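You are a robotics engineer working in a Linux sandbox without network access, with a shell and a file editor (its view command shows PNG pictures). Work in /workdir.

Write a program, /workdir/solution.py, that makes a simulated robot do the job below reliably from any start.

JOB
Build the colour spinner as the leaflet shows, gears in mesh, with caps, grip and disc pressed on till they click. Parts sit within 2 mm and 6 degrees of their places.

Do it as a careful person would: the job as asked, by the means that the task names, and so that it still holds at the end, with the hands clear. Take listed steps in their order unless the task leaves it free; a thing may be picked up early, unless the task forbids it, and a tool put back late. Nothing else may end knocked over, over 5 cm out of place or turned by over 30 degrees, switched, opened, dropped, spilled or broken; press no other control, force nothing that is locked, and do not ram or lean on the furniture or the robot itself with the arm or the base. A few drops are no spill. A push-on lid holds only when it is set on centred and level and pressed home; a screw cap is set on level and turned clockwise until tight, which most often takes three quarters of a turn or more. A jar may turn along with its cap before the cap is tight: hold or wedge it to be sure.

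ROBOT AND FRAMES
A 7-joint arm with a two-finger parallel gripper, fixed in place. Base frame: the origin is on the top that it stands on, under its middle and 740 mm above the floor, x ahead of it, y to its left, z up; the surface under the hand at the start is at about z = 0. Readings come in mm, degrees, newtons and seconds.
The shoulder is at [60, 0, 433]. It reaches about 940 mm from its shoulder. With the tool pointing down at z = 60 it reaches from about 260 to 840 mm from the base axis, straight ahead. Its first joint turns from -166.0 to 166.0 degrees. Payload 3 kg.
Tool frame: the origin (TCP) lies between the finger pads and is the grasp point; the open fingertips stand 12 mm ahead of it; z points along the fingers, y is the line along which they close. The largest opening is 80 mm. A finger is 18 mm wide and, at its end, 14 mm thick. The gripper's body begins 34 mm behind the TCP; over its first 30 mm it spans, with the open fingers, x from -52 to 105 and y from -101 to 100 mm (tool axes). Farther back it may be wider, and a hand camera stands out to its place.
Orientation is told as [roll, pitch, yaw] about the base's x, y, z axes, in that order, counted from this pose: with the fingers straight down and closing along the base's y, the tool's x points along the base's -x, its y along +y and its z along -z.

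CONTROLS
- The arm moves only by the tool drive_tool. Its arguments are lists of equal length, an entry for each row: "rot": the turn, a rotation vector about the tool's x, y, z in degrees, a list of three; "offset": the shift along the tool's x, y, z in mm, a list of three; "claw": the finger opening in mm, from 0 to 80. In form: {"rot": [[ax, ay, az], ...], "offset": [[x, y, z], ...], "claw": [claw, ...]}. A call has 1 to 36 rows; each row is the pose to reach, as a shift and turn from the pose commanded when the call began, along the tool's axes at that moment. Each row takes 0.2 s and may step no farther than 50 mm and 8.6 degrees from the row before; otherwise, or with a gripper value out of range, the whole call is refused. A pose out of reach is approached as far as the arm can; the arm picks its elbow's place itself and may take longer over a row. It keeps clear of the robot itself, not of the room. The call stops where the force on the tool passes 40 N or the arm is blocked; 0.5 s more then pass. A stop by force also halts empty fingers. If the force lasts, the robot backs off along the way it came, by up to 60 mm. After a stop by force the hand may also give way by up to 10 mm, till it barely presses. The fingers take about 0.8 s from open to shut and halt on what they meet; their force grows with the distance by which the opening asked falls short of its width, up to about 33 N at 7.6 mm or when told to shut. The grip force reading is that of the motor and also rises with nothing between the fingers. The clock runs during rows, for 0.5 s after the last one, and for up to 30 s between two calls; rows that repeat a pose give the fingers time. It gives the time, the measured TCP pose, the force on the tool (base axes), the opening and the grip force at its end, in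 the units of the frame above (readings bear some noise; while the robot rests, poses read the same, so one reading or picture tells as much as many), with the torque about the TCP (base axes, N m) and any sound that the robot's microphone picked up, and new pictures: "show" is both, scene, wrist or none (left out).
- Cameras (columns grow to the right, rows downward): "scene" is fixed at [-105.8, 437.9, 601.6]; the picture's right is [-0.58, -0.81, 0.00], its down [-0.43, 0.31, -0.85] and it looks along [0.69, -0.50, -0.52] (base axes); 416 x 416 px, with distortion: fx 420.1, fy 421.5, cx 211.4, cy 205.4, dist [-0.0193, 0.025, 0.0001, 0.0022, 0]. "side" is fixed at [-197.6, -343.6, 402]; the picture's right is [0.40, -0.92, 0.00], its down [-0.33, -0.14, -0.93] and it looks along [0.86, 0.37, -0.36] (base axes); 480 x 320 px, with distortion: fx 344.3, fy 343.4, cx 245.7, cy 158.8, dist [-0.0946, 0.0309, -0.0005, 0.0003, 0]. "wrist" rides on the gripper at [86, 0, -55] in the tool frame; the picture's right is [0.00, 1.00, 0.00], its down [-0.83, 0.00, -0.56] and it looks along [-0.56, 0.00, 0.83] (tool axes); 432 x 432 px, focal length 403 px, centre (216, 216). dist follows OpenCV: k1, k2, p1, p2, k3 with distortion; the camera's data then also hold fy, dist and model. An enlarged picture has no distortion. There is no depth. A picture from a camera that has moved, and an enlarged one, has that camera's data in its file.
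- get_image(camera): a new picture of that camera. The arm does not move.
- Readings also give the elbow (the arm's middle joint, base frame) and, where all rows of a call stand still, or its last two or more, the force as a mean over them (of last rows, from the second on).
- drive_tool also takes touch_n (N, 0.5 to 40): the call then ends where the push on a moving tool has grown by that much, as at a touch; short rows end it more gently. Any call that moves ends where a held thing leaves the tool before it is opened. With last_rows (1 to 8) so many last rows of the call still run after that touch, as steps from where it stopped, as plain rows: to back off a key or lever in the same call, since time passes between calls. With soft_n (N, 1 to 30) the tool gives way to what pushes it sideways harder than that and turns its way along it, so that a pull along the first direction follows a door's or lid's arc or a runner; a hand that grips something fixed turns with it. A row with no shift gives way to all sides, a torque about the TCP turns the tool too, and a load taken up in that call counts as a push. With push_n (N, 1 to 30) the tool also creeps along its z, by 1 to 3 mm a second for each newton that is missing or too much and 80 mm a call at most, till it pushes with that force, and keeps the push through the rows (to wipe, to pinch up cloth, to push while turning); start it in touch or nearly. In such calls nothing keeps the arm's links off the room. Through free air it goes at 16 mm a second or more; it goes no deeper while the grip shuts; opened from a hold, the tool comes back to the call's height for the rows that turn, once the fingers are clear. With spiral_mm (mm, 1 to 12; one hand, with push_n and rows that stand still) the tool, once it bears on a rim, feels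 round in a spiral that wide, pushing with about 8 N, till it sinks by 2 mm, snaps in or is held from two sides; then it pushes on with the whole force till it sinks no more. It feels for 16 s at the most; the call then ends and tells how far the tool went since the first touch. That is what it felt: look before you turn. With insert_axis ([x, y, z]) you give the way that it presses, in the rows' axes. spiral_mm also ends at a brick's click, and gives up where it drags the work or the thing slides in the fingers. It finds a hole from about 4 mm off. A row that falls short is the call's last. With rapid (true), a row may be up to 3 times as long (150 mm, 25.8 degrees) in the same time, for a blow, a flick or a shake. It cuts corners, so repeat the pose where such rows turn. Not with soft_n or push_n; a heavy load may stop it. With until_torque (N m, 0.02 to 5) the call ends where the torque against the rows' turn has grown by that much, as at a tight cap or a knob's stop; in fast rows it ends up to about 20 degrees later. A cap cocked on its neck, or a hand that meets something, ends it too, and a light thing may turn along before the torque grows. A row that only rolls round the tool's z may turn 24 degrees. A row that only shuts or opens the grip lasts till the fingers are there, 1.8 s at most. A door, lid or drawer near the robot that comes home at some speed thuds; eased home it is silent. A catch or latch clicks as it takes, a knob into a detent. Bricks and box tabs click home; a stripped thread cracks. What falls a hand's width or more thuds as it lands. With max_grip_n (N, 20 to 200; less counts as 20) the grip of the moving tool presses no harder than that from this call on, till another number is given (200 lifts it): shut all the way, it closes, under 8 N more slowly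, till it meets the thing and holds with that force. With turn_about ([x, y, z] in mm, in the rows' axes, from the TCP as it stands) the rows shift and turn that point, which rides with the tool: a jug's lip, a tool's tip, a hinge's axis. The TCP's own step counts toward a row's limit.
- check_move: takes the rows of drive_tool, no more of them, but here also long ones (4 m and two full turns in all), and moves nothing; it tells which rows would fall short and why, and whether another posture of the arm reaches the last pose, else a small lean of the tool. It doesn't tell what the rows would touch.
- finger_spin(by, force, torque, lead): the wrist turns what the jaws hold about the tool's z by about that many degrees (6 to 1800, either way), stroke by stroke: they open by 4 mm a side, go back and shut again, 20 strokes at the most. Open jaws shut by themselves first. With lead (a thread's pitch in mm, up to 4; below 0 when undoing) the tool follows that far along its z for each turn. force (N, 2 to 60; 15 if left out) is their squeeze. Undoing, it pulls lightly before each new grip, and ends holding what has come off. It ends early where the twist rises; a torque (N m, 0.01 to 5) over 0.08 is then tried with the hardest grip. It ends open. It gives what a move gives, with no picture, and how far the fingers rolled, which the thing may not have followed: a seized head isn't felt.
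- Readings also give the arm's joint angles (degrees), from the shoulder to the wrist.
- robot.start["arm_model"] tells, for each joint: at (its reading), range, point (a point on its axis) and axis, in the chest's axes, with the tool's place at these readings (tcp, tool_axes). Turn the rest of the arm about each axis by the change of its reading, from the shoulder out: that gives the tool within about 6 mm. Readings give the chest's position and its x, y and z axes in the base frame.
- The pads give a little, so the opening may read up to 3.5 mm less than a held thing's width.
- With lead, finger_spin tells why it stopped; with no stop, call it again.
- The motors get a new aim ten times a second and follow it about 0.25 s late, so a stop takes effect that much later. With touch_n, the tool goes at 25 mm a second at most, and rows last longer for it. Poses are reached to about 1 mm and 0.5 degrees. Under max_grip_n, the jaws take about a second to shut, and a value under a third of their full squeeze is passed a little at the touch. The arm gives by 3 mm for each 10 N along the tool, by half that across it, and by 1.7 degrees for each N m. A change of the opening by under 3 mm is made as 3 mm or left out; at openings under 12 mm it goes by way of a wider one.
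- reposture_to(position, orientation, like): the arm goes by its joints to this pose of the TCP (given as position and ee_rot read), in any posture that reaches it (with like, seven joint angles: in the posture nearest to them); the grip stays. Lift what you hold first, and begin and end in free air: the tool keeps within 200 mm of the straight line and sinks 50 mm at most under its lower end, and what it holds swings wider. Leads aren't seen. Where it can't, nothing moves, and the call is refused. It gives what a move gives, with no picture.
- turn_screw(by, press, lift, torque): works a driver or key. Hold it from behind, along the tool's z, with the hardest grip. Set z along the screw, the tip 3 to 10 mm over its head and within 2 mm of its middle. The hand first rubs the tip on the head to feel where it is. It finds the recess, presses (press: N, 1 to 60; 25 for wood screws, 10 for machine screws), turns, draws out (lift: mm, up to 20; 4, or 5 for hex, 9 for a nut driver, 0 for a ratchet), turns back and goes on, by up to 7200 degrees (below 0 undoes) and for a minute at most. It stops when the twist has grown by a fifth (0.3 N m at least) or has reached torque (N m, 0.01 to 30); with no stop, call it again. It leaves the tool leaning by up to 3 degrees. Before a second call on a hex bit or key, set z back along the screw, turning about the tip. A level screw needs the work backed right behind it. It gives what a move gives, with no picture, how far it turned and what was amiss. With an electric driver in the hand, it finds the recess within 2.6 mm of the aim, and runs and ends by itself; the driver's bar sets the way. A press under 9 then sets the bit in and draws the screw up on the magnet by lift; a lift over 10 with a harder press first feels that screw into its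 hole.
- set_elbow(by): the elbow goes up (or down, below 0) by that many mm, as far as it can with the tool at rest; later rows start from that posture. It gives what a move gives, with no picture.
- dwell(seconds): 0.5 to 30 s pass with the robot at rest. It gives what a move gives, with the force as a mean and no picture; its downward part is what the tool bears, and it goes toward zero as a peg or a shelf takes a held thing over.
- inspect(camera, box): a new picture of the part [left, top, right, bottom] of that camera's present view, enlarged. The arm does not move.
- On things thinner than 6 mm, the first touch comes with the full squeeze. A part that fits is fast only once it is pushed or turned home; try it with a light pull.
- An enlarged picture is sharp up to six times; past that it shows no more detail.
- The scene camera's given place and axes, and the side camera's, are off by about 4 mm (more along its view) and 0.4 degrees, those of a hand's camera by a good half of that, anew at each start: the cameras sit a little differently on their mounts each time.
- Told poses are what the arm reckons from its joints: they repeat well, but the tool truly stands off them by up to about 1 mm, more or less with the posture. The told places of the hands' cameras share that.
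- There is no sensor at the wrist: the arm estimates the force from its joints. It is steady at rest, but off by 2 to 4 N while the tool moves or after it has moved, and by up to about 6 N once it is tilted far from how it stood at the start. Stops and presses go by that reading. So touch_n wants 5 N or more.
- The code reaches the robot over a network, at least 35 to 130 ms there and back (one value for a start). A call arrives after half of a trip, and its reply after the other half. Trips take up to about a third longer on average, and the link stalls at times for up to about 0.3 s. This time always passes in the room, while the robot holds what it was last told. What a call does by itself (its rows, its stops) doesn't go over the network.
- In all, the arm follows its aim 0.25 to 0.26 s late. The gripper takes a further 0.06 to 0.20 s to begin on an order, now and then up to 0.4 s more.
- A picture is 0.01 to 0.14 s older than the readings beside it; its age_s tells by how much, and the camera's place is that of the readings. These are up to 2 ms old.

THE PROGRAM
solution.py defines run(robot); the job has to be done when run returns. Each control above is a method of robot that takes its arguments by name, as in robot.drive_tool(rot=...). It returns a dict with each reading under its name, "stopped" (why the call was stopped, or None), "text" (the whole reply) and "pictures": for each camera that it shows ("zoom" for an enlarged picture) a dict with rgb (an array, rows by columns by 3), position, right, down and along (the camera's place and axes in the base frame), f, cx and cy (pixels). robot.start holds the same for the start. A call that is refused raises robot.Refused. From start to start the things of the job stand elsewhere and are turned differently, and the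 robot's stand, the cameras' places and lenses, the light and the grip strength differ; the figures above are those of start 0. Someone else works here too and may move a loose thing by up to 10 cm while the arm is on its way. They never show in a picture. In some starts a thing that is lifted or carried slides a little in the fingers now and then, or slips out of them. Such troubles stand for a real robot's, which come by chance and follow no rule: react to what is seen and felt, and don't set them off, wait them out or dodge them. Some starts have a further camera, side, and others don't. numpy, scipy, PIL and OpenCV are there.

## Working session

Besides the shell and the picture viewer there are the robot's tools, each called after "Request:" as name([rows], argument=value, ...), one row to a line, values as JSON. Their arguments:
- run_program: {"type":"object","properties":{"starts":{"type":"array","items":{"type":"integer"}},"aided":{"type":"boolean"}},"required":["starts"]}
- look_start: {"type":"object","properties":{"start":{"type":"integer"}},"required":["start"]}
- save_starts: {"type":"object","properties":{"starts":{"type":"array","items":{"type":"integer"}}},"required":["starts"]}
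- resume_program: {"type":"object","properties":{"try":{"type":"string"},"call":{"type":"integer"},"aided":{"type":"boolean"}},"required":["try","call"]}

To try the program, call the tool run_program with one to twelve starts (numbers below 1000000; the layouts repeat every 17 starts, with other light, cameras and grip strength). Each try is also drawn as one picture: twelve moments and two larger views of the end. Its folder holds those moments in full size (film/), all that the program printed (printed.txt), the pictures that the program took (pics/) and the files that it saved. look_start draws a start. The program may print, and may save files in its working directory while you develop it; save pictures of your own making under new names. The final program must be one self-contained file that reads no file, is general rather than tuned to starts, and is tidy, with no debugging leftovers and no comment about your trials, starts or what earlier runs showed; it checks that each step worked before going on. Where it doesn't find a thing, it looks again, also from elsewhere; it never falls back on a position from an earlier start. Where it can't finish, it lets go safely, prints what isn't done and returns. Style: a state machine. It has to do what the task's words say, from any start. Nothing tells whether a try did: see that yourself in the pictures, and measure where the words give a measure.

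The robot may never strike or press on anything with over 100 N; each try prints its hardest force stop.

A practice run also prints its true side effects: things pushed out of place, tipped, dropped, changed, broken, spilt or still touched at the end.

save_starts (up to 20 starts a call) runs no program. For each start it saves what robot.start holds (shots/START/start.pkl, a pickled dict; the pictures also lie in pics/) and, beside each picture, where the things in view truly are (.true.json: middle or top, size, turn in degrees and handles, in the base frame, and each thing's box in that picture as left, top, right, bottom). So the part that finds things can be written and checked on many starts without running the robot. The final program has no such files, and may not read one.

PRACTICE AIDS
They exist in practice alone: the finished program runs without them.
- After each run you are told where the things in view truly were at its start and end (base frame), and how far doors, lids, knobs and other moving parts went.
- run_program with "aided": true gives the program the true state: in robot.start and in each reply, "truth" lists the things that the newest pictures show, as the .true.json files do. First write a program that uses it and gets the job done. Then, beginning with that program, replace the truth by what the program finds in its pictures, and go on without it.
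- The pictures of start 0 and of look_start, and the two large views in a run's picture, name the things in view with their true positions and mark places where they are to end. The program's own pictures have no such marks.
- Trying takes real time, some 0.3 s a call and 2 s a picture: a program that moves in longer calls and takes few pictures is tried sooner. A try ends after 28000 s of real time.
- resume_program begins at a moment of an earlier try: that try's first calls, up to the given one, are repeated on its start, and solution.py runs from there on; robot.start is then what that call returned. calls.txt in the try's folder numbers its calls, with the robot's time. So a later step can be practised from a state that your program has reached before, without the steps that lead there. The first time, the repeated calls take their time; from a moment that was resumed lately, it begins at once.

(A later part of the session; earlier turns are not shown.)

```bash
cd /workdir; python3 dev/an.py 23; grep -h "upright colour disc\|loose colour disc" runs/02[23]*/log.txt runs/019*/log.txt | cut -c1-90
```

```text
023_start102 #516 t673 cpu107 fku_agcLS_agagaagccDagcD....aa...:::agcD::F
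    tall pinionA| #79 {} t90 [549.2, -63.2, 148.8] F [-2.5, -0.2, -0.9] op 0.0 stopped in row 5: the held thing left the tool; the commanded pose is now the measured on
    tall pinionA| TRAVEL FAILED [548.9 -64.3 149.2] y-60 p0 r-0 at [548.9 -63.4 148.8] y-60 p-0 r-0 [10.1, 24.2, -14.9, 136.9, 17.0, 20.5, 40.4]
    tall pinionA| TWISTED [ 528.1 -184.4 70.2] y-97 p-3 r0 [ -1. 39. -15. 130. 29. 13. 56.] [-19.5 36.9 -2.3 131.7 -7.6 10.6 82.8]
    tall pinionA| TWISTED [ 528.6 -180.1 69.5] y-98 p-8 r0 [ 2. 40. -17. 132. 18. 10. 68.] [-15. 37.2 -6.5 131.6 -20.5 10.3 97.7]
    tall pinionA| v21 held tall pinion q0.63 moved [ 5.8 0.2 -0.5] turned [ -0.1 -21.6 -0.4] 0.6s
    tall pinionA| TWISTED [366.2 14.4 73.2] y-86 p19 r-0 [-45. 34. 31. 163. -4. -5. 72.] [-17. 28. 20.9 153.4 81.5 8.9 5.8]
    tall pinionA| TWISTED [367.9 -5.6 76.8] y95 p-27 r0 [ -62. 37. 40. 160. 6. 4. -126.] [ -19.5 26.2 13.9 153.4 72. 21.4 -173.5]
    tall pinionA| v26 held tall pinion q0.38 moved [-0.5 -0. 0.5] turned [ 0.1 0.1 -0. ] 0.6s
    tall pinionA| TWISTED [480.4 -10.8 141.8] y-70 p-8 r0 [ 51. 27. -40. 149. 45. 13. 41.] [ 2.9 18.1 -7. 150.6 -31.2 9.5 96.9]
    short spacerB| TWISTED [480.6 -11.6 142.1] y-70 p-8 r0 [ 38. 22. -30. 151. 22. 8. 58.] [ 2.9 18. -7. 150.6 -31.5 9.6 97.3]
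    blue gearB| v34 held blue gear q0.64 moved [-0.1 -0.1 6.2] turned [-0. 0.6 0. ] 0.9s
    blue gearB| TWISTED [480.1 -11.7 142.1] y-70 p-8 r0 [ 30. 20. -26. 152. 10. 8. 66.] [ 2.7 18. -6.9 150.8 -30.5 9.4 96.2]
    medium spacerC| TWISTED [291.9 4.3 88.2] y-70 p15 r0 [-46. 28. 39. 172. 30. -8. 32.] [-16.2 22.8 22.8 162.7 90.9 5.9 -16.1]
    medium spacerC| TWISTED [480.6 -11.5 141.3] y-70 p-8 r0 [ 28. 20. -24. 152. 5. 7. 70.] [ 3. 18.2 -7.3 150.6 -31.8 9.2 97.6]
    +12 more
023_start119 #429 t534 cpu82 ku_....a...:::agcD::F
    | TWISTED [503.4 -50. 108.5] y150 p0 r0 [ -26. 28. 14. 143. -32. 12. -133.] [ -6.4 26.1 0. 144.4 0. 9.5 -156.4]
    tall pinionA| v16 held tall pinion q0.49 moved [ 0. 0.3 -0.3] turned [ 0.1 -0.4 0. ] 0.7s
    tall pinionA| TWISTED [480.3 -11.5 140.7] y-70 p-8 r-0 [ 28. 20. -24. 152. 4. 8. 71.] [ 2.9 18.3 -7. 150.4 -31.3 10. 97.2]
    short spacerB| TWISTED [480.8 -11.3 141.3] y-70 p-8 r0 [ 34. 21. -28. 152. 15. 8. 63.] [ 3. 18.2 -7.1 150.5 -31.5 9.6 97.2]
    medium spacerC| TWISTED [291.1 5.8 87. ] y-70 p15 r0 [-43. 27. 30. 174. 5. -10. 50.] [-17.8 23.8 24.2 162. 94. 5. -19.5]
    medium spacerC| TWISTED [480. -11.2 140.2] y-70 p-8 r-0 [ 28. 20. -24. 152. 5. 8. 70.] [ 2.8 18.3 -6.8 150.5 -30.3 9.8 96.1]
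    yellow gearC| TWISTED [479.5 -11.4 140.6] y-70 p-7 r0 [ 27. 20. -24. 152. 4. 7. 70.] [ 2.8 18.2 -6.9 150.8 -30.3 9.3 96.3]
    long spacerD| TWISTED [480.7 -11.2 140.7] y-70 p-8 r0 [ 34. 22. -28. 151. 18. 8. 61.] [ 2.9 18.3 -6.9 150.5 -30.7 9.6 96.7]
    axle capD| TWISTED [ 221.3 -157. 68.5] y-80 p20 r-0 [-74. 27. 18. 168. -1. 5. 25.] [-52.8 25.5 11.6 164.4 48.2 9.7 -10.4]
    axle capD| TWISTED [448.1 -87.4 139.9] y-80 p20 r0 [-58. 23. 37. 149. 9. 24. 50.] [-21.1 17.9 5.5 146.9 35.7 28.9 30.9]
    crank gripr| TWISTED [704.3 -32.9 73.7] y87 p-36 r0 [ -50. 69. 45. 95. -13. 40. -100.] [ -16.4 54.4 7.7 92.8 41.5 47.2 -131.1]
    crank gripr| TWISTED [428.3 -61.2 140.4] y3 p0 r0 [ 18. 16. -19. 157. 33. 10. -37.] [ -9.4 14.3 -0.1 158.8 -0.3 7.3 -12.3]
    crank gripr| #384 {touch_n: 40.0} t471 [425.6, -60.1, 82.8] F [0.0, 0.9, -2.0] op 14.5 stopped in row 5: the force on the tool passed its limit at 47 N (the readin
    crank gripr| #386 {push_n: 30.0, spiral_mm: 2} t490 [424.9, -61.7, 77.0] F [2.3, 0.2, 5.0] op 14.5 the tool went since the first touch: [-0.2, -1.3, -0.2]
    +4 more
   v0 loose colour disc q0.81 [-110.8  -98.8   12. ] tilt0.1 spin134.9  0.2s
   v66 loose colour disc q0.75 [-108.9  -99.1   11.9] tilt0.1 spin135.2  0.2s
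   v69 upright colour disc q0.75 [-51.6   0.2  65.4] tilt0.4 spin135.2  0.2s
   v0 loose colour disc q0.80 [-110.7  -97.4   11.9] tilt0.2 spin179.5  0.2s
   v66 loose colour disc q0.80 [-110.5  -98.5   11.8] tilt0.1 spin179.8  0.2s
   v69 upright colour disc q0.75 [-51.5   0.2  65.6] tilt0.5 spin179.9  0.2s
   v0 loose colour disc q0.79 [-110.5  -99.1   12. ] tilt0.1 spin-135.0  0.2s
   v72 loose colour disc q0.78 [-109.6  -98.7   11.8] tilt0.3 spin-135.5  0.2s
   v75 upright colour disc q0.70 [-51.7   0.1  65.7] tilt0.6 spin-135.3  0.2s
   v0 loose colour disc q0.80 [-109.6  -98.9   12. ] tilt0.1 spin179.9  0.2s
   v65 loose colour disc q0.78 [-110.4  -97.8   11.8] tilt0.2 spin179.6  0.2s
   v68 upright colour disc q0.73 [-51.5   0.3  65.2] tilt0.7 spin179.5  0.2s
   v0 loose colour disc q0.80 [-110.6  -98.3   12. ] tilt0.0 spin-134.9  0.2s
   v67 loose colour disc q0.80 [-110.6  -97.9   11.9] tilt0.0 spin-136.0  0.2s
   v70 upright colour disc q0.74 [-51.8  -0.1  65.7] tilt0.3 spin-136.3  0.2s
   v0 loose colour disc q0.79 [-110.5  -98.1   12. ] tilt0.1 spin179.4  0.2s
   v0 loose colour disc q0.79 [-110.4  -97.7   12. ] tilt0.1 spin-135.5  0.2s
   v71 loose colour disc q0.79 [-111.3  -97.6   11.8] tilt0.3 spin-134.9  0.2s
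   v74 upright colour disc q0.73 [-51.7   0.1  65.8] tilt0.5 spin-135.1  0.2s
   v0 loose colour disc q0.81 [-110.4  -98.1   12. ] tilt0.0 spin-179.9  0.2s
   v73 loose colour disc q0.77 [-109.9  -98.3   11.9] tilt0.1 spin180.0  0.2s
   v76 upright colour disc q0.74 [-51.5   0.2  65.5] tilt0.6 spin179.9  0.2s
   v0 loose colour disc q0.80 [-110.1  -97.9   12. ] tilt0.1 spin-179.8  0.2s
   v62 loose colour disc q0.80 [-110.2  -98.3   11.8] tilt0.1 spin179.8  0.2s
   v65 upright colour disc q0.74 [-51.4   0.1  65.7] tilt0.5 spin179.8  0.2s
   v0 loose colour disc q0.80 [-110.2  -99.2   12. ] tilt0.1 spin-179.3  0.2s
   v0 loose colour disc q0.79 [-110.5  -97.6   11.9] tilt0.2 spin-134.7  0.2s
   v0 loose colour disc q0.81 [-109.5  -97.    12. ] tilt0.0 spin134.7  0.2s
   v69 loose colour disc q0.78 [-110.4  -97.8   11.9] tilt0.0 spin135.8  0.2s
   v72 upright colour disc q0.75 [-51.5   0.2  65.6] tilt0.6 spin135.7  0.2s
   v0 loose colour disc q0.82 [-110.7  -97.3   12. ] tilt0.0 spin179.9  0.2s
   v68 loose colour disc q0.78 [-110.   -97.5   11.9] tilt0.1 spin179.9  0.2s
   v69 loose colour disc q0.86 [-110.1  -97.5   12. ] tilt0.0 spin-179.2  0.2s
   v70 loose colour disc q0.78 [-110.2  -97.5   11.9] tilt0.1 spin-179.5  0.2s
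   v73 upright colour disc q0.75 [-51.4   0.2  65.6] tilt0.6 spin-178.8  0.2s
   v0 loose colour disc q0.81 [-109.9  -97.9   12. ] tilt0.1 spin-179.8  0.2s
   v60 loose colour disc q0.78 [-109.5  -97.7   11.8] tilt0.1 spin178.8  0.2s
   v63 upright colour disc q0.73 [-51.4   0.3  65.5] tilt0.6 spin179.5  0.2s
   v0 loose colour disc q0.79 [-110.7  -97.6   11.9] tilt0.1 spin179.8  0.2s
   v71 loose colour disc q0.79 [-110.3  -98.6   11.8] tilt0.1 spin178.5  0.2s
   v74 upright colour disc q0.71 [-51.4   0.2  65.7] tilt0.4 spin179.5  0.2s
   v0 loose colour disc q0.81 [-110.4  -98.5   12. ] tilt0.1 spin135.5  0.2s
   v64 loose colour disc q0.79 [-109.4 -101.5   11.9] tilt0.0 spin135.5  0.2s
   v67 upright colour disc q0.73 [-51.5   0.2  65.6] tilt0.4 spin135.4  0.2s
```

View /workdir/runs/023_start119/film.png

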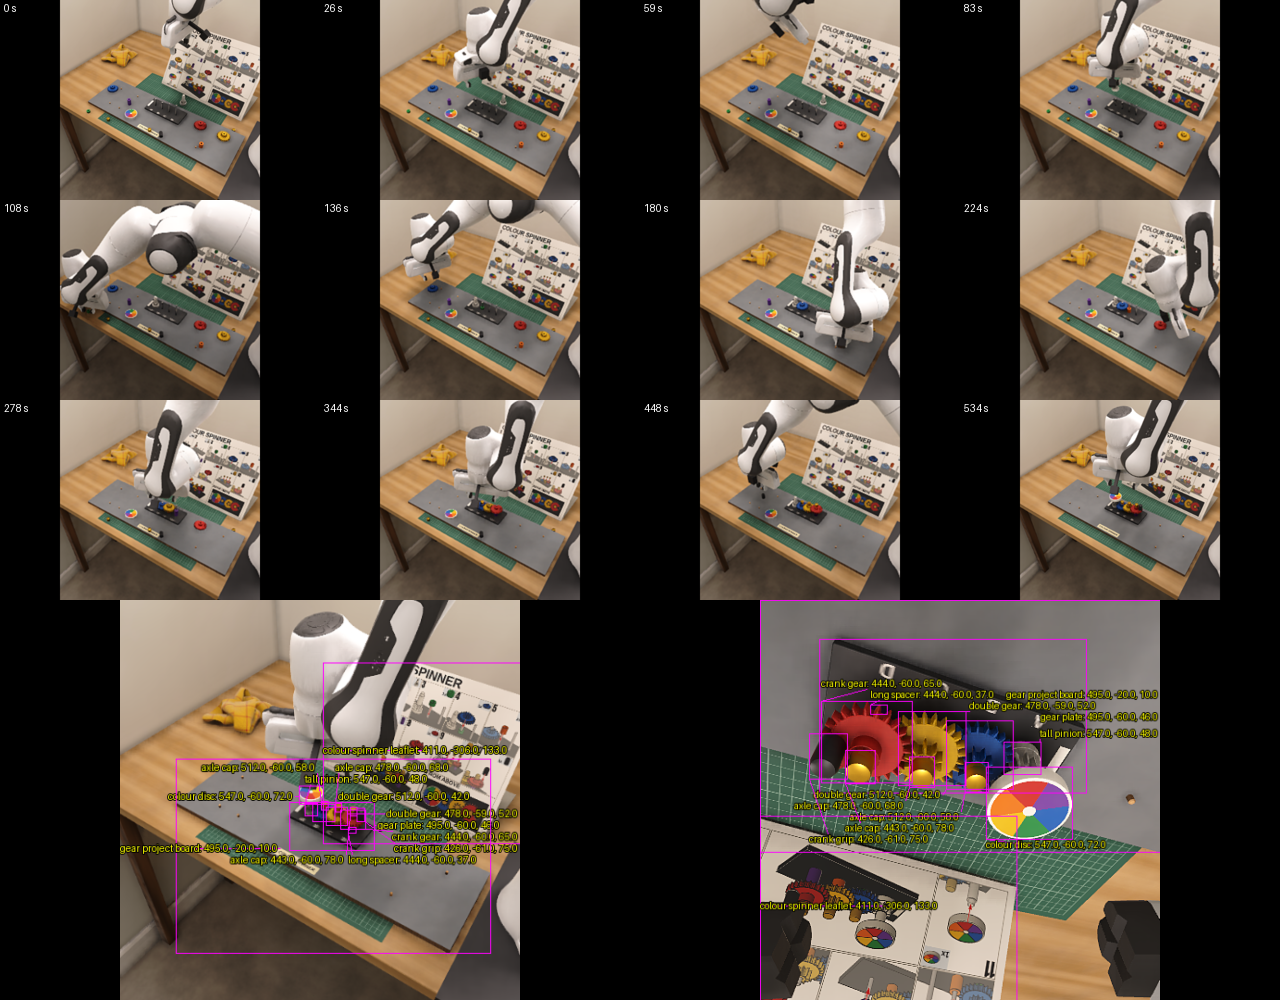

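```bash
cd /workdir; awk '/crank grip on/{f=1} f' runs/023_start119/log.txt | grep -v "plan \|TWISTED" | cut -c1-230 | sed -n 1,60p
```

```text
> APPROACH #343 t411 cpu72 crank grip on the crank gear
   v56 loose crank grip q0.80 [  65.1 -127.5   19.5] tilt90.0 spin126.8  0.4s
> GRASP #347 t417 cpu75 
   #349 drive {'touch_n': 8} t423 [441.2, 57.3, 30.6] F [2.4, -0.6, -1.7] op 21.2 
> CARRY #352 t426 cpu75 
   v57 held crank grip q0.73 moved [-0.   0.3  0.1] turned [ 0.2 -0.2 -0.2]  0.3s
> SET_DOWN #357 t436 cpu76 
   #359 drive {'touch_n': 6} t439 [705.2, -33.4, 29.4] F [1.1, 0.5, -1.3] op 13.9 
> APPROACH #362 t442 cpu76 crank grip on the crank gear
   #363 set_e {'by': 150} t444 [704.3, -65.6, 73.9] F [1.5, 0.6, -3.5] op 27.0 out of reach, approached as far as the arm can: row 1
   v58 loose crank grip q0.84 [-209.   -30.8   12.1] tilt0.2 spin-176.1  0.4s
> GRASP #367 t448 cpu78 
   #369 drive {'touch_n': 8} t453 [704.6, -28.8, 28.0] F [0.8, 0.3, -1.1] op 27.0 
> CARRY #372 t456 cpu78 
   v59 held crank grip q0.72 moved [-0.2  0.3  0.8] turned [ 0.2  0.2 -0. ]  0.3s
   plate moved 0.42 0.72 0.00deg
   v60 sight crank gear q0.64 True
> INSERT #377 t460 cpu79 
   #381 drive {'touch_n': 16.0} t466 [425.8, -59.5, 86.3] F [1.7, -0.5, -2.0] op 14.2 stopped in row 5: touch
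> PRESS #381 t466 cpu79 
   #382 drive {'push_n': 30.0} t469 [425.9, -60.3, 84.1] F [-7.5, 2.4, 29.8] op 14.2 
   #384 drive {'touch_n': 40.0} t471 [425.6, -60.1, 82.8] F [0.0, 0.9, -2.0] op 14.5 stopped in row 5: the force on the tool passed its limit at 47 N (the readings are from after the stop); the commanded pose is now the measured o
   #386 drive {'push_n': 30.0, 'spiral_mm': 2} t490 [424.9, -61.7, 77.0] F [2.3, 0.2, 5.0] op 14.5 the tool went since the first touch: [-0.2, -1.3, -0.2]
   #388 drive {'touch_n': 40.0} t492 [425.1, -61.8, 72.0] F [0.9, 0.8, 1.1] op 14.5 heard: snap | stopped in row 6: the force on the tool passed its limit at 40 N (the readings are from after the stop); the commanded pose is now t
> VERIFY #392 t496 cpu79 
   plate moved -0.35 -0.16 0.01deg
   v61 upright crank grip q0.83 [69.  -0.6 64.5] tilt0.4 spin93.1  0.2s
> NEXT_STEP #397 t500 cpu79 
> APPROACH #397 t500 cpu79 colour disc on the tall pinion
   #398 set_e {'by': 150} t502 [480.9, -10.8, 140.2] F [-0.4, 0.6, -2.8] op 80.0 out of reach, approached as far as the arm can: row 1
   v62 loose colour disc q0.80 [-110.2  -98.3   11.8] tilt0.1 spin179.8  0.2s
> GRASP #402 t505 cpu81 
   #404 drive {'touch_n': 8} t510 [606.1, 38.4, 26.4] F [0.1, 0.6, -0.4] op 66.1 
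> CARRY #407 t514 cpu81 
   v63 held colour disc q0.41 moved [-0.3  0.4  0.6] turned [ 0. -0. -0.]  0.3s
   plate moved 0.12 -0.64 0.00deg
   v64 sight tall pinion q0.63 True
> INSERT #412 t517 cpu82 
   #416 drive {'touch_n': 16.0} t522 [547.3, -59.4, 81.7] F [-1.3, 0.3, 4.1] op 51.0 
> PRESS #416 t522 cpu82 
   #417 drive {'push_n': 30.0} t524 [547.4, -59.8, 79.0] F [-8.4, 0.0, 28.1] op 50.8 heard: snap
> VERIFY #421 t529 cpu82 
   plate moved -0.35 0.17 0.06deg
   v65 upright colour disc q0.74 [-51.4   0.1  65.7] tilt0.5 spin179.8  0.2s
> NEXT_STEP #426 t531 cpu82 
> FINISH #426 t531 cpu82 
   #427 set_e {'by': 150} t533 [481.2, -11.2, 140.9] F [1.4, -0.2, -0.6] op 79.8 out of reach, approached as far as the arm can: row 1
> END #429 t534 cpu82 
```

```bash
cd /workdir; cat /tmp/h2.py; for f in runs/02[23]*/log.txt runs/019*/log.txt; do echo $f; awk '/crank grip on/{f=1} /colour disc on/{f=0} f' $f | awk '/> INSERT/{g=1} g' | grep "#[0-9]* drive\|upright" | sed 's/stopped in row//; s/the force on the tool passed its limit//; s/(the readings.*//' | cut -c1-130; done
```

```text
import re,glob,numpy as np,collections
out=collections.defaultdict(list)
for f in sorted(glob.glob('/workdir/runs/01[4-9]_*/log.txt')+glob.glob('/workdir/runs/0[2-9]*/log.txt')):
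    L=open(f).read().split('\n'); step=''
    for i,l in enumerate(L):
        if l.startswith('> APPROACH'): step=' '.join(l.split()[5:7])
        if l.startswith('> INSERT'):
            m=re.search(r'\[(.*?)\]',L[i-1]); 
            if not m: continue
            p=np.array(m[1].split(),float); j=i+1; seq=[]
            while j<len(L) and not re.match('> (VERIFY|CARRY|LOST)',L[j]):
                m=re.search(r"drive (\{.*?\}) t\d+ \[(.*?)\] F \[(.*?)\]",L[j])
                if m:
                    d=np.array(m[2].split(','),float)-p; o=m[1]
                    seq.append(('S' if 'spiral' in o else 'P' if 'push' in o else 'H' if '40' in o else 't')+'%.1f'%d[2]+('*' if 'snap' in L[j] else ''))
                j+=1
            out[step].append(' '.join(seq))
for k,v in out.items():
    if any(w in k for w in ('cap','grip','disc')) or '-a' in __import__('sys').argv: print(k,len(v),' | '.join(v)); print()
runs/022_start77/log.txt
   #395 drive {'touch_n': 16.0} t508 [344.3, 260.3, 80.3] F [-0.6, 0.5, 4.9] op 14.3 
   #396 drive {'push_n': 30.0} t511 [343.9, 260.3, 76.7] F [-4.1, -4.1, 28.6] op 14.3 heard: snap
   v65 upright crank grip q0.83 [69.6 -0.  62.4] tilt0.2 spin169.6  0.2s
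runs/022_start78/log.txt
   #461 drive {'touch_n': 16.0} t568 [424.7, -111.3, 92.2] F [1.0, -1.0, -0.3] op 14.2  5: touch
   #462 drive {'push_n': 30.0} t571 [424.6, -110.5, 77.2] F [-7.9, 2.2, 30.2] op 14.2 heard: snap
   v65 upright crank grip q0.83 [69.4 -0.5 63.4] tilt0.3 spin104.2  0.2s
runs/022_start79/log.txt
   #432 drive {'touch_n': 16.0} t528 [293.6, -307.7, 90.6] F [-0.6, 0.2, 1.9] op 14.1  4: touch
   #433 drive {'push_n': 30.0} t530 [293.7, -307.4, 77.0] F [1.6, 0.0, 0.9] op 14.1 heard: snap |  8:  at 40 N 
   v71 upright crank grip q0.82 [69.7 -0.5 63.1] tilt0.1 spin172.0  0.2s
runs/022_start81/log.txt
   #424 drive {'touch_n': 16.0} t566 [424.8, -59.9, 80.4] F [-1.5, -2.2, 3.4] op 14.0 
   #425 drive {'push_n': 30.0} t569 [425.0, -60.0, 76.3] F [-7.2, -1.4, 29.2] op 14.0 heard: snap
   v64 upright crank grip q0.82 [69.6 -0.8 61.9] tilt0.5 spin111.2  0.2s
runs/022_start82/log.txt
   #438 drive {'touch_n': 16.0} t544 [258.0, -343.0, 91.8] F [-1.8, -1.6, -1.0] op 14.3  4: touch
   #439 drive {'push_n': 30.0} t546 [257.7, -342.7, 76.7] F [-1.1, 0.3, 4.2] op 14.3 heard: snap |  9:  at 40 N 
   v66 upright crank grip q0.85 [69.4 -0.7 63.4] tilt0.2 spin131.3  0.2s
runs/022_start85/log.txt
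runs/022_start88/log.txt
   #419 drive {'touch_n': 16.0} t538 [292.3, -307.2, 80.6] F [-1.0, 3.0, 5.8] op 14.1 
   #420 drive {'push_n': 30.0} t540 [292.4, -306.9, 78.7] F [-3.3, 8.7, 29.4] op 14.1 heard: snap
   v70 upright crank grip q0.83 [69.5 -0.3 63.3] tilt0.1 spin149.4  0.2s
runs/023_start102/log.txt
   #474 drive {'touch_n': 16.0} t626 [425.1, -61.1, 81.3] F [-2.0, -0.7, 4.6] op 14.0 
   #475 drive {'push_n': 30.0} t628 [425.1, -60.9, 76.7] F [-8.3, 1.9, 29.6] op 14.2 heard: snap
   v72 upright crank grip q0.84 [69.5  0.  62.9] tilt0.3 spin94.0  0.2s
runs/023_start119/log.txt
   #381 drive {'touch_n': 16.0} t466 [425.8, -59.5, 86.3] F [1.7, -0.5, -2.0] op 14.2  5: touch
   #382 drive {'push_n': 30.0} t469 [425.9, -60.3, 84.1] F [-7.5, 2.4, 29.8] op 14.2 
   #384 drive {'touch_n': 40.0} t471 [425.6, -60.1, 82.8] F [0.0, 0.9, -2.0] op 14.5  5:  at 47 N 
   #386 drive {'push_n': 30.0, 'spiral_mm': 2} t490 [424.9, -61.7, 77.0] F [2.3, 0.2, 5.0] op 14.5 the tool went since the first t
   #388 drive {'touch_n': 40.0} t492 [425.1, -61.8, 72.0] F [0.9, 0.8, 1.1] op 14.5 heard: snap |  6:  at 40 N 
   v61 upright crank grip q0.83 [69.  -0.6 64.5] tilt0.4 spin93.1  0.2s
runs/019_start68/log.txt
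runs/019_start71/log.txt
runs/019_start72/log.txt
   #492 drive {'touch_n': 16.0} t690 [340.2, 257.7, 90.9] F [0.4, -0.2, 0.6] op 14.0  4: touch
   #493 drive {'push_n': 30.0} t692 [340.7, 257.8, 76.6] F [-3.3, -6.6, 29.7] op 14.0 heard: snap
   v68 upright crank grip q0.84 [69.4 -0.1 63. ] tilt0.1 spin40.0  0.2s
runs/019_start73/log.txt
   #426 drive {'touch_n': 16.0} t519 [423.8, -59.3, 80.4] F [-2.8, 0.9, 5.2] op 14.0 
   #427 drive {'push_n': 30.0} t522 [424.5, -59.6, 76.4] F [-9.0, 0.1, 28.3] op 14.0 heard: snap
   v67 upright crank grip q0.85 [69.3 -0.8 63.7] tilt0.1 spin51.1  0.2s
runs/019_start74/log.txt
   #380 drive {'touch_n': 16.0} t466 [424.9, -58.5, 80.7] F [-2.3, 0.8, 4.3] op 14.1 
   #381 drive {'push_n': 30.0} t469 [424.9, -58.1, 76.2] F [-8.0, 2.8, 29.9] op 14.1 heard: snap
   v59 upright crank grip q0.84 [69.5 -1.  61.8] tilt0.7 spin98.3  0.2s
runs/019_start76/log.txt
   #428 drive {'touch_n': 16.0} t533 [424.6, -60.1, 80.9] F [-1.7, 1.5, 3.2] op 14.1 
   #429 drive {'push_n': 30.0} t535 [424.6, -59.8, 77.2] F [-2.3, 1.7, 4.5] op 14.1 heard: snap |  6:  at 40 N 
   v70 upright crank grip q0.84 [69.5 -0.4 63.4] tilt0.1 spin83.8  0.2s
runs/019_start84/log.txt
   #467 drive {'touch_n': 16.0} t613 [343.9, 255.5, 80.8] F [-1.0, -0.4, 1.1] op 14.2 
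   #468 drive {'push_n': 30.0} t615 [344.5, 255.6, 76.2] F [-5.6, -5.7, 29.7] op 14.2 heard: snap
   v63 upright crank grip q0.85 [69.3  0.2 63.9] tilt0.2 spin45.1  0.2s
```

```bash
cd /workdir; cat src/d_view.py src/e_fit.py; cat dev/build.sh
```

```text
# ---------------------------------------------------------------- pictures

def blurred(image, sigma):
    return cv2.GaussianBlur(image, (0, 0), sigma)


def sample(image, pixels, outside=None):
    pixels = pixels.astype(np.float32)
    border = dict(borderMode=cv2.BORDER_REPLICATE) if outside is None else dict(borderValue=(outside,) * 3)
    return cv2.remap(image, pixels[..., 0], pixels[..., 1], cv2.INTER_LINEAR, **border)


def grid(frame, low, high, spacing, z):
    """Points on a level of a frame, as the rows (y) and columns (x) of a picture."""
    xs, ys = np.meshgrid(*[np.arange(a, b + spacing / 2, spacing) for a, b in zip(low, high)])
    return apply(frame, np.stack([xs, ys, np.full_like(xs, z)], -1))


class Camera:
    """What is learnt about the wrist camera: its true seat on its mount and its colour balance."""

    def __init__(self):
        self.seat = np.eye(4)
        self.gains = np.ones(3, np.float32)


class View:
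    """A picture of the wrist camera."""

    def __init__(self, picture, camera):
        left, _, right = np.linalg.svd(np.stack([picture[key] for key in ('right', 'down', 'along')], 1))
        self.told = pose(picture['position'], left @ right)
        self.camera, self.raw = camera, picture['rgb'].astype(np.float32)
        self.f, self.centre = picture['f'], np.array([picture['cx'], picture['cy']]) - 0.5
        self.size = np.array(self.raw.shape[1::-1])

    @property
    def frame(self):
        return self.told @ self.camera.seat

    @property
    def eye(self):
        return self.frame[:3, 3]

    @property
    def rgb(self):
        return self.raw * self.camera.gains

    def project(self, points):
        local = apply(inverse(self.frame), points)
        return self.centre + self.f * local[..., :2] / np.maximum(local[..., 2:], 1)

    def ray(self, pixels):
        return np.insert((np.asarray(pixels, float) - self.centre) / self.f, 2, 1, -1) @ self.frame[:3, :3].T

    def ground(self, pixels, z):
        ray = self.ray(pixels)
        return self.eye + ray * (z - self.eye[2]) / np.minimum(ray[..., 2:], -0.05)

    def scale(self, point):
        """Pixels per mm at a point."""
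        return self.f / apply(inverse(self.frame), point)[2]

    def shows(self, pixels, margin=0):
        return ((pixels >= margin) & (pixels <= self.size - 1 - margin)).all(-1)

    def hidden(self, points, solids):
        """Which points lie behind one of the solids."""
        points = np.asarray(points, float)
        result = np.zeros(len(points), bool)
        ways = self.eye - points
        lengths = np.linalg.norm(ways, axis=1, keepdims=True)
        ways /= lengths
        for solid in solids:
            along = ((solid.middle - points) * ways).sum(1)
            near = ~result & (np.linalg.norm(points + along[:, None] * ways - solid.middle, axis=1) < solid.reach)
            first, last = (np.clip(along[near] + side * solid.reach, 1.0, lengths[near, 0]) for side in (-1, 1))
            steps = np.linspace(first, last, 31).T
            result[near] = solid.distance(points[near, None] + steps[..., None] * ways[near, None]).min(1, initial=1) < 0
        return result


def likeness(rgb, colour, grey=100.0):
    """How much each pixel looks like a part of that colour: above 0 where it does. Grey is the board's brightness."""
    logs = np.log((rgb + 8) / np.float32(grey + 8))
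    red, blue = logs[..., 0] - logs[..., 1], logs[..., 2] - logs[..., 1]
    tint = 2 * np.maximum(np.hypot(red, blue) - 0.12, 0)
    if colour == 'white':
        return logs[..., 2] - tint
    if colour == 'black':
        return -logs.max(-1) - tint - 0.3
    if colour == 'rainbow':
        return logs.max(-1)
    hue, least = colour
    cos, sin = np.cos(np.radians(hue)), np.sin(np.radians(hue))
    along, across = red * cos + blue * sin, np.abs(blue * cos - red * sin)
    return np.clip(along - least - 3 * np.maximum(across - 0.15 * along, 0), -0.5, 0.5)


# ---------------------------------------------------------------- the plate

def find_plate(view):
    """The plate's frame by its dark top and white marks, and how well they match (up to 1)."""
    spacing = 2.0
    points = grid(np.eye(4), (-96, -48), (96, 48), spacing / 4, 0)[..., :2]
    template = np.where((np.abs(points) < PLATE[1][:2]).all(-1), 0.0, 0.3)
    for middle, half, area in MARKS:
        template[(np.abs(points - middle) < half).all(-1)] = 1.2 * area / (4 * half[0] * half[1])
    template = cv2.resize(template.astype(np.float32), (97, 49), interpolation=cv2.INTER_AREA)
    bright = blurred(np.log(view.rgb.min(-1) + 8), 0.8)
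    centre = view.ground(view.size / 2, PLATE_TOP) * (1, 1, 0)
    best = (0.0, None)
    for yaw in np.arange(0, 360, 3):
        points = grid(pose(centre, turn(Z * yaw)), (-340, -340), (340, 340), spacing, PLATE_TOP)
        pixels = view.project(points)
        scores = cv2.matchTemplate(sample(bright, pixels), template, cv2.TM_CCOEFF_NORMED)
        rows, columns = scores.shape
        inside = view.shows(pixels)
        scores *= inside[24:24 + rows, 4:4 + columns] & inside[24:24 + rows, 92:92 + columns]
        _, score, _, (column, row) = cv2.minMaxLoc(scores)
        if score > best[0]:
            best = (score, pose(points[row + 24, column + 48] * (1, 1, 0), turn(Z * yaw)))
    return best


def see_marks(view, plate, slack, blockers=()):
    """The marks that the picture shows whole near where they should be: their places on the plate, and their pixels."""
    bright = np.log(view.rgb.min(-1) + 8)
    found = []
    for middle, half, area in MARKS:
        middle, reach = np.array(middle), np.array(half) + slack + 1
        points = grid(plate, middle - reach, middle + reach, 0.2, PLATE_TOP)
        pixels = view.project(points)
        patch = np.exp(sample(bright, pixels))
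        low, high = np.percentile(patch, (20, 99.5))
        count, labels, stats, _ = cv2.connectedComponentsWithStats((patch > (low + high) / 2).astype(np.uint8))
        if count < 2 or high < 1.4 * low:
            continue
        misfits = np.abs(np.log(stats[1:, 4] * 0.04 / area))
        blob = labels == 1 + misfits.argmin()
        whole = view.shows(pixels[blob], 2).all() and not view.hidden(points[blob][::20], blockers).any()
        if whole and misfits.min() < (0.08 if area > 100 else 0.3) and not blob[[0, -1]].any() and not blob[:, [0, -1]].any():
            found.append((np.r_[middle, PLATE_TOP], view.project(points[blob].mean(0))))
    return found


def adjust(sightings, plate, camera=None):
    """The plate's frame that best explains the marks seen, and the misfit. Given the camera, its seat is found too."""
    def residuals(values):
        frame = plate @ pose(values[:3], turn(Z * values[3]))
        if camera:
            camera.seat = pose(values[4:7], turn(values[7:]))
        errors = [(view.project(apply(frame, place)) - pixel) / view.scale(frame[:3, 3])
                  for view, marks in sightings for place, pixel in marks]
        priors = [frame[2, 3] / 1.0, *(values[4:7] / 2.5), *(values[7:] / 0.3)] if camera else [values[2] / 0.02]
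        return np.r_[np.ravel(errors) / 0.3, priors]

    solution = least_squares(residuals, np.zeros(10 if camera else 4), loss='soft_l1', diff_step=None)
    misfit = 0.3 * float(np.percentile(np.abs(residuals(solution.x)[:-7 if camera else -1]), 80))
    return plate @ pose(solution.x[:3], turn(Z * solution.x[3])), misfit


def board_grey(view, plate):
    """The colour of the board as the picture has it."""
    pixels = view.project(grid(plate, BOARD[0][:2] + 8, BOARD[1][:2] - 8, 4, BOARD_TOP))
    return np.median(sample(view.raw, pixels)[view.shows(pixels)], axis=0)


# ---------------------------------------------------------------- fitting a part's outline to a picture

INNER, OUTER, HOLE = range(3)
CHANCE = 0.25
GOOD_FIT, SURE_FIT = 0.45, 0.58


@dataclass
class Outline:
    """Points of a part's visible edges, their outward normals in the picture, and the sorts of these edges."""
    points: np.ndarray
    normals: np.ndarray
    sorts: np.ndarray


@dataclass
class Fit:
    """A fitted pose. Quality is the mean evidence on its outline; merit also grows with the outline's length."""
    frame: np.ndarray
    quality: float = 0.0
    merit: float = 0.0


def best_of(fits):
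    return max(fits, key=lambda fit: fit.merit)


def spun(frame, angle):
    return frame @ pose(axes=turn(Z * angle))


def outline(shape, frame, view, density, blockers=()):
    """The edges that a part at this pose shows, with so many points to a length of its size."""
    eye = apply(inverse(frame), view.eye)
    pieces = [piece for piece in shape.pieces if piece.facing * unit(eye - piece.corners[0])[2] >= 0.15 * piece.hole]
    pieces.sort(key=lambda piece: (-abs(eye[2] - piece.level), -gap(piece.corners.mean(0), eye)))
    middle = apply(frame, shape.middle)
    centre, zoom = view.project(middle), 150 / (shape.size * view.scale(middle))
    corners = np.vstack([piece.corners for piece in pieces])
    pixels = (view.project(apply(frame, corners)) - centre) * zoom + 200
    canvas = np.zeros((400, 400), np.uint8)
    segments, first = [], 0
    for number, piece in enumerate(pieces, 1):
        last = first + len(piece.corners)
        hull = first + cv2.convexHull(pixels[first:last].astype(np.float32), returnPoints=False)[:, 0]
        cv2.fillConvexPoly(canvas, np.round(pixels[hull] * 16).astype(np.int32), number, shift=4)
        segments += [(start, end, number, piece.hole) for start, end in zip(hull, np.roll(hull, -1))]
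        first = last
    segments = np.array(segments)
    lengths = np.linalg.norm(pixels[segments[:, 1]] - pixels[segments[:, 0]], axis=1) + 1e-9
    marks = np.arange(0.5, lengths.sum() - 0.5, 150 / density)
    chosen = np.searchsorted(np.cumsum(lengths), marks)
    starts, ends, owners, holes = segments[chosen].T
    share = ((marks - np.cumsum(lengths)[chosen]) / lengths[chosen] + 1)[:, None]
    points, spots = [values[starts] * (1 - share) + values[ends] * share for values in (corners, pixels)]
    normals = (pixels[ends] - pixels[starts])[:, ::-1] * (1, -1) / lengths[chosen, None]

    def drawn(offset):
        columns, rows = np.clip(np.round(spots + offset * normals), 0, 399).astype(int).T
        return canvas[rows, columns]

    keep = (drawn(-1.5) <= owners) & (drawn(2.5) < owners) & view.shows((spots - 200) / zoom + centre, 4)
    keep[keep] = ~view.hidden(apply(frame, points[keep]), blockers)
    sorts = np.where(holes, HOLE, np.where(drawn(2.5), INNER, OUTER))
    return Outline(points[keep], normals[keep], sorts[keep])


def slopes(view, kind, sigma):
    """The steps across and down the picture: of its three channels, as shares, and of its likeness to the part."""
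    sigma, rgb = max(sigma, 0.8), view.rgb
    layers = np.dstack([blurred(rgb, sigma), 2 * blurred(likeness(blurred(rgb, sigma), kind.colour), 2 * sigma)])
    levels = np.dstack([blurred(rgb, 6 * sigma) + 12, np.ones_like(rgb[..., 0])])
    return [cv2.Sobel(layers, -1, *order, scale=2.5 * np.hypot(sigma, 1.3) / 8) / levels for order in ((1, 0), (0, 1))]


def evidence(across, down, normals, sorts):
    """Evidence for edges, and the steps across them.

    A silhouette has the part's colour on its inside, and a hole is darker than its rim.
    """
    cos, sin = normals[..., :1], normals[..., 1:]
    normal, along = across * cos + down * sin, down * cos - across * sin
    step = np.linalg.norm(normal[..., :3], axis=-1)
    edge = np.maximum(step - 0.8 * np.linalg.norm(along[..., :3], axis=-1), 0)
    edge /= edge + 0.12
    signed = normal / (np.abs(normal) + np.abs(along) + 0.12)
    return np.choose(sorts, [0.8 * edge, edge * (0.55 - 0.55 * signed[..., 3]), signed[..., :3].mean(-1)]), step


class Fitter:
    """Fits one kind of part, expected within slack mm of a spot, to a picture."""

    def __init__(self, view, kind, spot, slack, blockers=()):
        self.view, self.shape, self.blockers = view, kind.shape, blockers
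        self.scale = view.scale(spot)
        self.slopes = slopes(view, kind, 0.12 * self.scale)
        cell = max(0.3, kind.shape.size / 45)
        self.stride, self.span = cell * self.scale, int(slack / cell) + 1
        ticks = [np.arange(-self.span, size / self.stride + self.span + 1) * self.stride for size in view.size]
        across, down = [sample(layer, np.stack(np.meshgrid(*ticks), -1), 0) for layer in slopes(view, kind, self.stride)]
        maps = np.array([[evidence(across, down, normal[:2], sort)[0] for normal in ring(1, 0, 16)]
                         for sort in (INNER, OUTER, HOLE)], np.float32)
        self.windows = np.lib.stride_tricks.sliding_window_view(maps, (2 * self.span + 1,) * 2, (2, 3))

    def slide(self, guess):
        """Slides the outline of a guessed pose over the picture, at the same height, to where it fits best."""
        line = outline(self.shape, guess, self.view, 9, self.blockers)
        if len(line.points) < 12:
            return Fit(guess)
        columns, rows = np.round(self.view.project(apply(guess, line.points)) / self.stride).astype(int).T
        ways = np.round(np.arctan2(line.normals[:, 1], line.normals[:, 0]) * 8 / np.pi).astype(int) % 16
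        _, quality, _, cell = cv2.minMaxLoc(self.windows[line.sorts, ways, rows, columns].mean(0))
        middle = apply(guess, self.shape.middle)
        moved = self.view.ground(self.view.project(middle) + (np.array(cell) - self.span) * self.stride, middle[2])
        return Fit(shifted(guess, moved - middle), quality, (quality - CHANCE) * len(line.points))

    def profile(self, frame, line, offsets):
        pixels = self.view.project(apply(frame, line.points))[:, None] + offsets[:, None] * line.normals[:, None]
        return evidence(*[sample(layer, pixels, 0) for layer in self.slopes], line.normals[:, None], line.sorts[:, None])

    def score(self, frame):
        line = outline(self.shape, frame, self.view, 25, self.blockers)
        if len(line.points) < 30:
            return Fit(frame)
        quality = float(self.profile(frame, line, np.array([-0.08, 0, 0.08]) * self.scale)[0].max(1).mean())
        return Fit(frame, quality, (quality - CHANCE) * len(line.points))

    def grain(self, frame):
        """How well the shading on the wall of a lying part runs along its axis, from -1 to 1."""
        axis, middle = frame[:3, 2], apply(frame, self.shape.middle)
        side = unit(np.cross(axis, self.view.eye - middle))
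        wall = ring(self.shape.radius, 0, 36)[4:15, :2] @ np.array([side, np.cross(side, axis)])
        pixels = self.view.project(middle + wall[:, None] + np.outer(np.linspace(-0.3, 0.3, 7) * self.shape.height, axis))
        cos, sin = unit(self.view.project(middle + axis) - self.view.project(middle))
        across, down = [sample(layer, pixels, 0)[..., :3] for layer in self.slopes]
        lengthwise, crosswise = np.abs(across * cos + down * sin).mean(), np.abs(down * cos - across * sin).mean()
        return float((crosswise - lengthwise) / (crosswise + lengthwise + 0.02))

    def refine(self, first, freedom, axes):
        """Settles a pose on the nearest edges. Freedom holds the likely shifts and turns along the axes."""
        middle = apply(first, self.shape.middle)
        spread = np.r_[freedom, 10.0 if self.shape.pitch else 1e-3]

        def posed(values):
            values = values * spread
            rotation = turn(axes @ values[3:6]) @ first[:3, :3] @ turn(Z * values[6])
            return pose(middle + axes @ values[:3] - rotation @ self.shape.middle, rotation)

        values = np.zeros(7)
        for reach in (1.2, 0.8, 0.5, 0.35, 0.25):
            line = outline(self.shape, posed(values), self.view, 25, self.blockers)
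            if len(line.points) < 30:
                return Fit(first)
            offsets = np.linspace(-reach, reach, 25)
            strength, step = self.profile(posed(values), line, offsets * self.scale)
            strength *= (step >= np.roll(step, 1, 1)) & (step > np.roll(step, -1, 1)) & (np.abs(offsets) < reach)
            peak = (strength * (1 - 0.4 * (offsets / reach) ** 2)).argmax(1)
            weights = np.maximum(strength[np.arange(len(peak)), peak], 0) * 2800 / len(peak)
            pixels = [self.view.project(apply(posed(values + 1e-3 * step), line.points)) for step in np.eye(8, 7)]
            rates = ((pixels[:7] - pixels[7]) * line.normals).sum(-1) / (1e-3 * self.scale)
            change = np.zeros(7)
            for width in (reach, reach / 2, reach / 3):
                trusted = rates * weights / (1 + ((offsets[peak] - change @ rates) / width) ** 2)
                change = np.linalg.solve(trusted @ rates.T + np.eye(7), trusted @ offsets[peak] - values)
            values += change
        return self.score(posed(values))

    def fit(self, guesses, freedom, axes=np.eye(3), slide=True, any_spin=True):
        """The best fit near any of the guessed poses, with the turn of its teeth."""
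        pitch, period = self.shape.pitch, self.shape.period
        if pitch:
            guesses = [spun(guess, pitch * share) for guess in guesses for share in (0, 1 / 3, -1 / 3)]
        starts = sorted(((self.slide(guess), guess) for guess in guesses), key=lambda start: -start[0].merit)[:3]
        best = best_of(self.refine(fit.frame if slide else guess, freedom, axes) for fit, guess in starts)
        if any_spin and pitch and period > pitch and best.merit > 0:
            best = best_of(self.score(spun(best.frame, angle)) for angle in np.arange(0, period, pitch))
            best = self.refine(best.frame, freedom, axes)
        return best


def centred(shape, middle, axes):
    return pose(middle - axes @ shape.middle, axes)


def fit_loose(view, kind, spot, bench, slack, blockers=(), last_axis=Z):
    """Fits a part that rests on the board or the table, upright or otherwise, near the ray through a spot."""
    shape, fitter, resting = kind.shape, Fitter(view, kind, spot, slack, blockers), (5, 5, 0.15, 0.3, 0.3, 10)
    attitudes = [([np.eye(3)], shape.height / 2, 1.0), ([turn(X * 180)], shape.height / 2, 0.75)]
    if shape.lies:
        attitudes.append(([turn(Z * yaw) @ turn(Y * shape.lies[0]) for yaw in range(0, 360, 15)], shape.lies[1], 1.0))
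    fits = [Fit(centred(shape, spot, np.eye(3)))]
    for (turns, height, odds), level in product(attitudes, bench.board[2, 3] + np.array([0, BOARD_TOP, PLATE_TOP])):
        middle = view.ground(view.project(spot), level + height)
        if bench.support(middle, -slack - 5) <= level <= bench.support(middle, slack + 5):
            fit = fitter.fit([centred(shape, middle, axes) for axes in turns], resting)
            if len(turns) > 1 and len(shape.tiers) == 1:
                others = [centred(shape, apply(fit.frame, shape.middle), turn(Z * yaw) @ fit.frame[:3, :3]) for yaw in (90, 180, 270)]
                fit = max([fit] + [fitter.refine(other, resting, np.eye(3)) for other in others],
                          key=lambda fit: fit.merit * (1 + 0.2 * fitter.grain(fit.frame) + 0.04 * fit.frame[:3, 2] @ last_axis))
            middle = apply(fit.frame, shape.middle)
            rests = bench.support(middle, -4) <= level <= bench.support(middle, 4)
            fits.append(Fit(fit.frame, fit.quality, fit.merit * odds * (1.0 if rests else 0.7)))
    best = best_of(fits)
    if shape.pitch or best.quality < GOOD_FIT:
        for first in sorted(fits, key=lambda fit: -fit.merit)[:2]:
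            middle, axes = apply(first.frame, shape.middle), first.frame[:3, :3]
            leans = [turn(way * lean) @ axes for way in ring(1, 0, 8) for lean in (12, 24)] + [axes]
            fit = fitter.fit([centred(shape, middle, lean) for lean in leans], (5, 5, 4, 6, 6, 10))
            fits.append(Fit(fit.frame, fit.quality, fit.merit * (0.85 if fit.frame[2, 2] > -0.7 else 0.6)))
    return best_of(fits)
#!/bin/bash
cd /workdir; cat src/*.py > solution.py; [ "$1" = final ] || cat dev/tail.py >> solution.py; [ -n "$2" ] && cat $2 >> solution.py; python3 -m py_compile solution.py && rm -rf __pycache__
```

```bash
cd /workdir; awk 'length>128{print FILENAME":"FNR": "length}' src/*.py | tr '\n' ' '; awk 'length>120' src/*.py | wc -l; dev/build.sh final; python3 -m pyflakes solution.py 2>&1 | head; python3 - <<'E'
import re,collections
s=open('/workdir/solution.py').read()
names=set(re.findall(r'def (\w+)',s))|set(re.findall(r'\b([A-Z][A-Z_]{2,})\b',s))|set(re.findall(r'self\.(\w+)',s))
print([n for n in names if len(re.findall(r'\b'+n+r'\b',s))<2])
E
```

```text
src/b_robot.py:129: 131 src/e_fit.py:199: 134 src/f_spot.py:23: 146 src/g_plan.py:216: 129 src/g_plan.py:441: 132 src/g_plan.py:446: 132 src/g_plan.py:455: 131 src/h_eye.py:48: 136 src/h_eye.py:90: 134 src/h_eye.py:97: 129 src/i_builder.py:161: 129 src/i_builder.py:226: 129 src/i_builder.py:232: 132 src/i_builder.py:318: 129 49
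python3.13: No module named pyflakes
['TM_CCORR', 'angle_between', '__str__', 'INTER_AREA', 'lost', 'approach', 'finish', 'BORDER_REPLICATE', 'next_step', 'survey', 'set_down', 'calibrate', 'carry', 'give_up', 'INTER_LINEAR', 'TM_CCOEFF_NORMED', 'verify', 'MORPH_ELLIPSE', 'search']
```

```bash
cd /workdir; awk 'length>120{sub(/^src\//,"",FILENAME); print substr(FILENAME,1,1) FNR": "$0}' src/*.py | sed 's/:  */: /'
```

```text
b74: """Joint angles for a pose, or None. Unless near given angles, they make the plain posture, clear of all stops."""
b129: self.clicks += any(line.startswith('heard') and ('snap' in line or 'click' in line) for line in reply['text'].splitlines())
c68: self.pieces += [Piece(ring(bore, 0.8), -1, -1, True)] + [Piece(ring(bore, face - 1), face + 1, 1, True)] * through
c78: pieces = [Piece(np.vstack([face, foot] + wall), level), Piece(face, level + 0.05, 1), Piece(foot, level - 0.05, -1)]
c137: """A step of the leaflet: the part, its axle and the height of its foot. The mate is a part that is there already."""
c156: Step(GOLD_CAP, 'B', 52, clicks=True), Step(GOLD_CAP, 'C', 61.7, clicks=True), Step(GOLD_CAP, 'D', 71.7, clicks=True),
d81: result[near] = solid.distance(points[near, None] + steps[..., None] * ways[near, None]).min(1, initial=1) < 0
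d144: if whole and misfits.min() < (0.08 if area > 100 else 0.3) and not blob[[0, -1]].any() and not blob[:, [0, -1]].any():
e102: across, down = [sample(layer, np.stack(np.meshgrid(*ticks), -1), 0) for layer in slopes(view, kind, self.stride)]
e121: return evidence(*[sample(layer, pixels, 0) for layer in self.slopes], line.normals[:, None], line.sorts[:, None])
e135: pixels = self.view.project(middle + wall[:, None] + np.outer(np.linspace(-0.3, 0.3, 7) * self.shape.height, axis))
e199: others = [centred(shape, apply(fit.frame, shape.middle), turn(Z * yaw) @ fit.frame[:3, :3]) for yaw in (90, 180, 270)]
e201: key=lambda fit: fit.merit * (1 + 0.2 * fitter.grain(fit.frame) + 0.04 * fit.frame[:3, 2] @ last_axis))
f23: middle = patch_mean(likeness(rgb, kind.colour, grey) - np.float32(PLATE_DARKNESS) * (on_plate & (kind is BLACK_GRIP)), core / spacing)
f54: scores = cv2.matchTemplate(plans.sum(0) / np.maximum((plans != 0).sum(0), 1).astype(np.float32), template, cv2.TM_CCORR)
g55: foot, half = (self.board @ pose((0, 130, 0)), 450) if self.leaflet is None else (self.leaflet, LEAFLET_WIDTH / 2 + 8)
g74: return [solid for thing in self.things if thing is not without for solid in thing.kind.shape.solids(thing.frame)]
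g104: """The turns on its seat, from the plate's x, that suit the step's part: a gear's gaps must take its mate's teeth."""
g204: """The cost of turning the hand to a pose, which is high near the wrist's stops and near poses that have failed."""
g216: """Whether the arm takes a pose with its links clear. Unless that has to be easy, one at the edge of its reach passes."""
g233: """A free pose at that height or above to which the hand can rise, straight or away from the robot; else None."""
g239: if (self.room([top], balls, solids, 14) > 12 and self.room(self.arm.line(frame, top, 12), balls, solids) > least
g272: up, down = (line(a, b) if distance_between(a, b) > 1 else [] for a, b in ((start, first), (last, goal)))
g282: """A pose from which the camera sees a target that high above its picture's middle; first choices are preferred."""
g302: return self.grasp(thing, step) or self.end_grasp(thing) or self.grasp(thing, step, finely=True) or self.nudge(thing)
g326: options += [(detour + 2 * abs(skew) + 0.3 * lean_of(axes) + 40 * abs(axes[2, 1]) + self.effort(pose(centre, axes)),
g369: """Poses with these axes, deep and shallow, that put much of the part's axis between the pads; with their costs."""
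g437: frames = [shifted(frame, stroke * share) for frame in (tool, tool @ pose(-Z * 20), hover) for share in (0, 0.5, 1)]
g441: return Plan(10 * max(0, 2.5 - margin) + 10 - self.room(frames, body_balls(), solids, 10), tool, hover, 0, stroke=stroke)
g446: end, frames = thing.middle + way * NUDGE, [shifted(thing.frame, way * NUDGE * share + 2 * Z) for share in (0.3, 0.6, 1)]
g448: safe = (place > SAFE_GROUND[0]).all() and (place < SAFE_GROUND[1]).all() and bench.support(end, -8) > level - 5
g455: options.append((crowding + cost + 0.2 * aslant + 1.5 * abs(aside), (way, shifted(tool, np.cross(Z, way) * aside))))
g492: room = np.min([solid.distance(spots + 5 * Z) for solid in self.bench.obstacles(thing)], axis=0) - thing.kind.shape.size
g527: return Plan(2 * max(0, 10 - self.room(way, hand_balls(round(opening)), obstacles, 10)), tool, hover, opening)
h38: slabs = [Solid.box(frame, low + 0.7, high - 0.7) for frame, (low, high) in ((bench.board, BOARD), (bench.plate, PLATE))]
h48: blockers = self.fingers() + bench.tall_solids() + [Solid.box(bench.plate, PLATE[0] - 3, PLATE[1] + (3, 3, 8))] * (not plate_too)
h55: if kind in bench.missing(SURE_FIT) and whole and not known and not mistaken and tries[kind] < kind.count + 2:
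h90: turned = [pose(pivot, turn(across * pitch)) @ shifted(guess, -pivot) for pitch in (-6, 6, -12, 12, -20, 20) for guess in slid]
h97: """Measures the axle's tip, or the part whose pin takes the step's part; tells whether it is about where it should be."""
i58: balls = np.vstack([body_balls(), finger_balls(round(arm.opening)), finger_balls(round(max(arm.opening, arm.claw)))])
i145: places = list(product((480, 640), sorted((0, 45, -45, 90, -90), key=lambda azimuth: abs(azimuth - arm.home_azimuth))))
i161: for turned, slant, distance in ((0, 34, 230), (0, 50, 230), (90, 34, 230), (90, 5, 230), (180, 34, 230), (180, 34, 170)):
i163: if self.look_at(target, distance, yaw + turned + np.array([0, -30, 30]), slant + np.array([0, -10, 10, -20])):
i190: """Looks for the missing parts: first round the place where one was last seen, then at all ground not yet seen."""
i226: """Brings the open hand over the part. The part is measured from there, or first from elsewhere if it is out of sight."""
i232: elif not any(self.look_at(thing.middle, distance, self.any_yaw(), (34, 20, 45, 5, 55, 65)) for distance in (190, 260, 340)):
i240: there = self.arm.is_near(self.plan.hover, 10, 12) if in_sight else self.travel(self.plan.hover, self.plan.opening)
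i280: return (not (self.slid and self.step.clicks) and self.planner.fitting(*task)) or self.planner.setting_down(*task)
i318: """Lowers the part over its axle. It feels for the bore where it meets the tip, and for the gaps where it meets teeth."""
```

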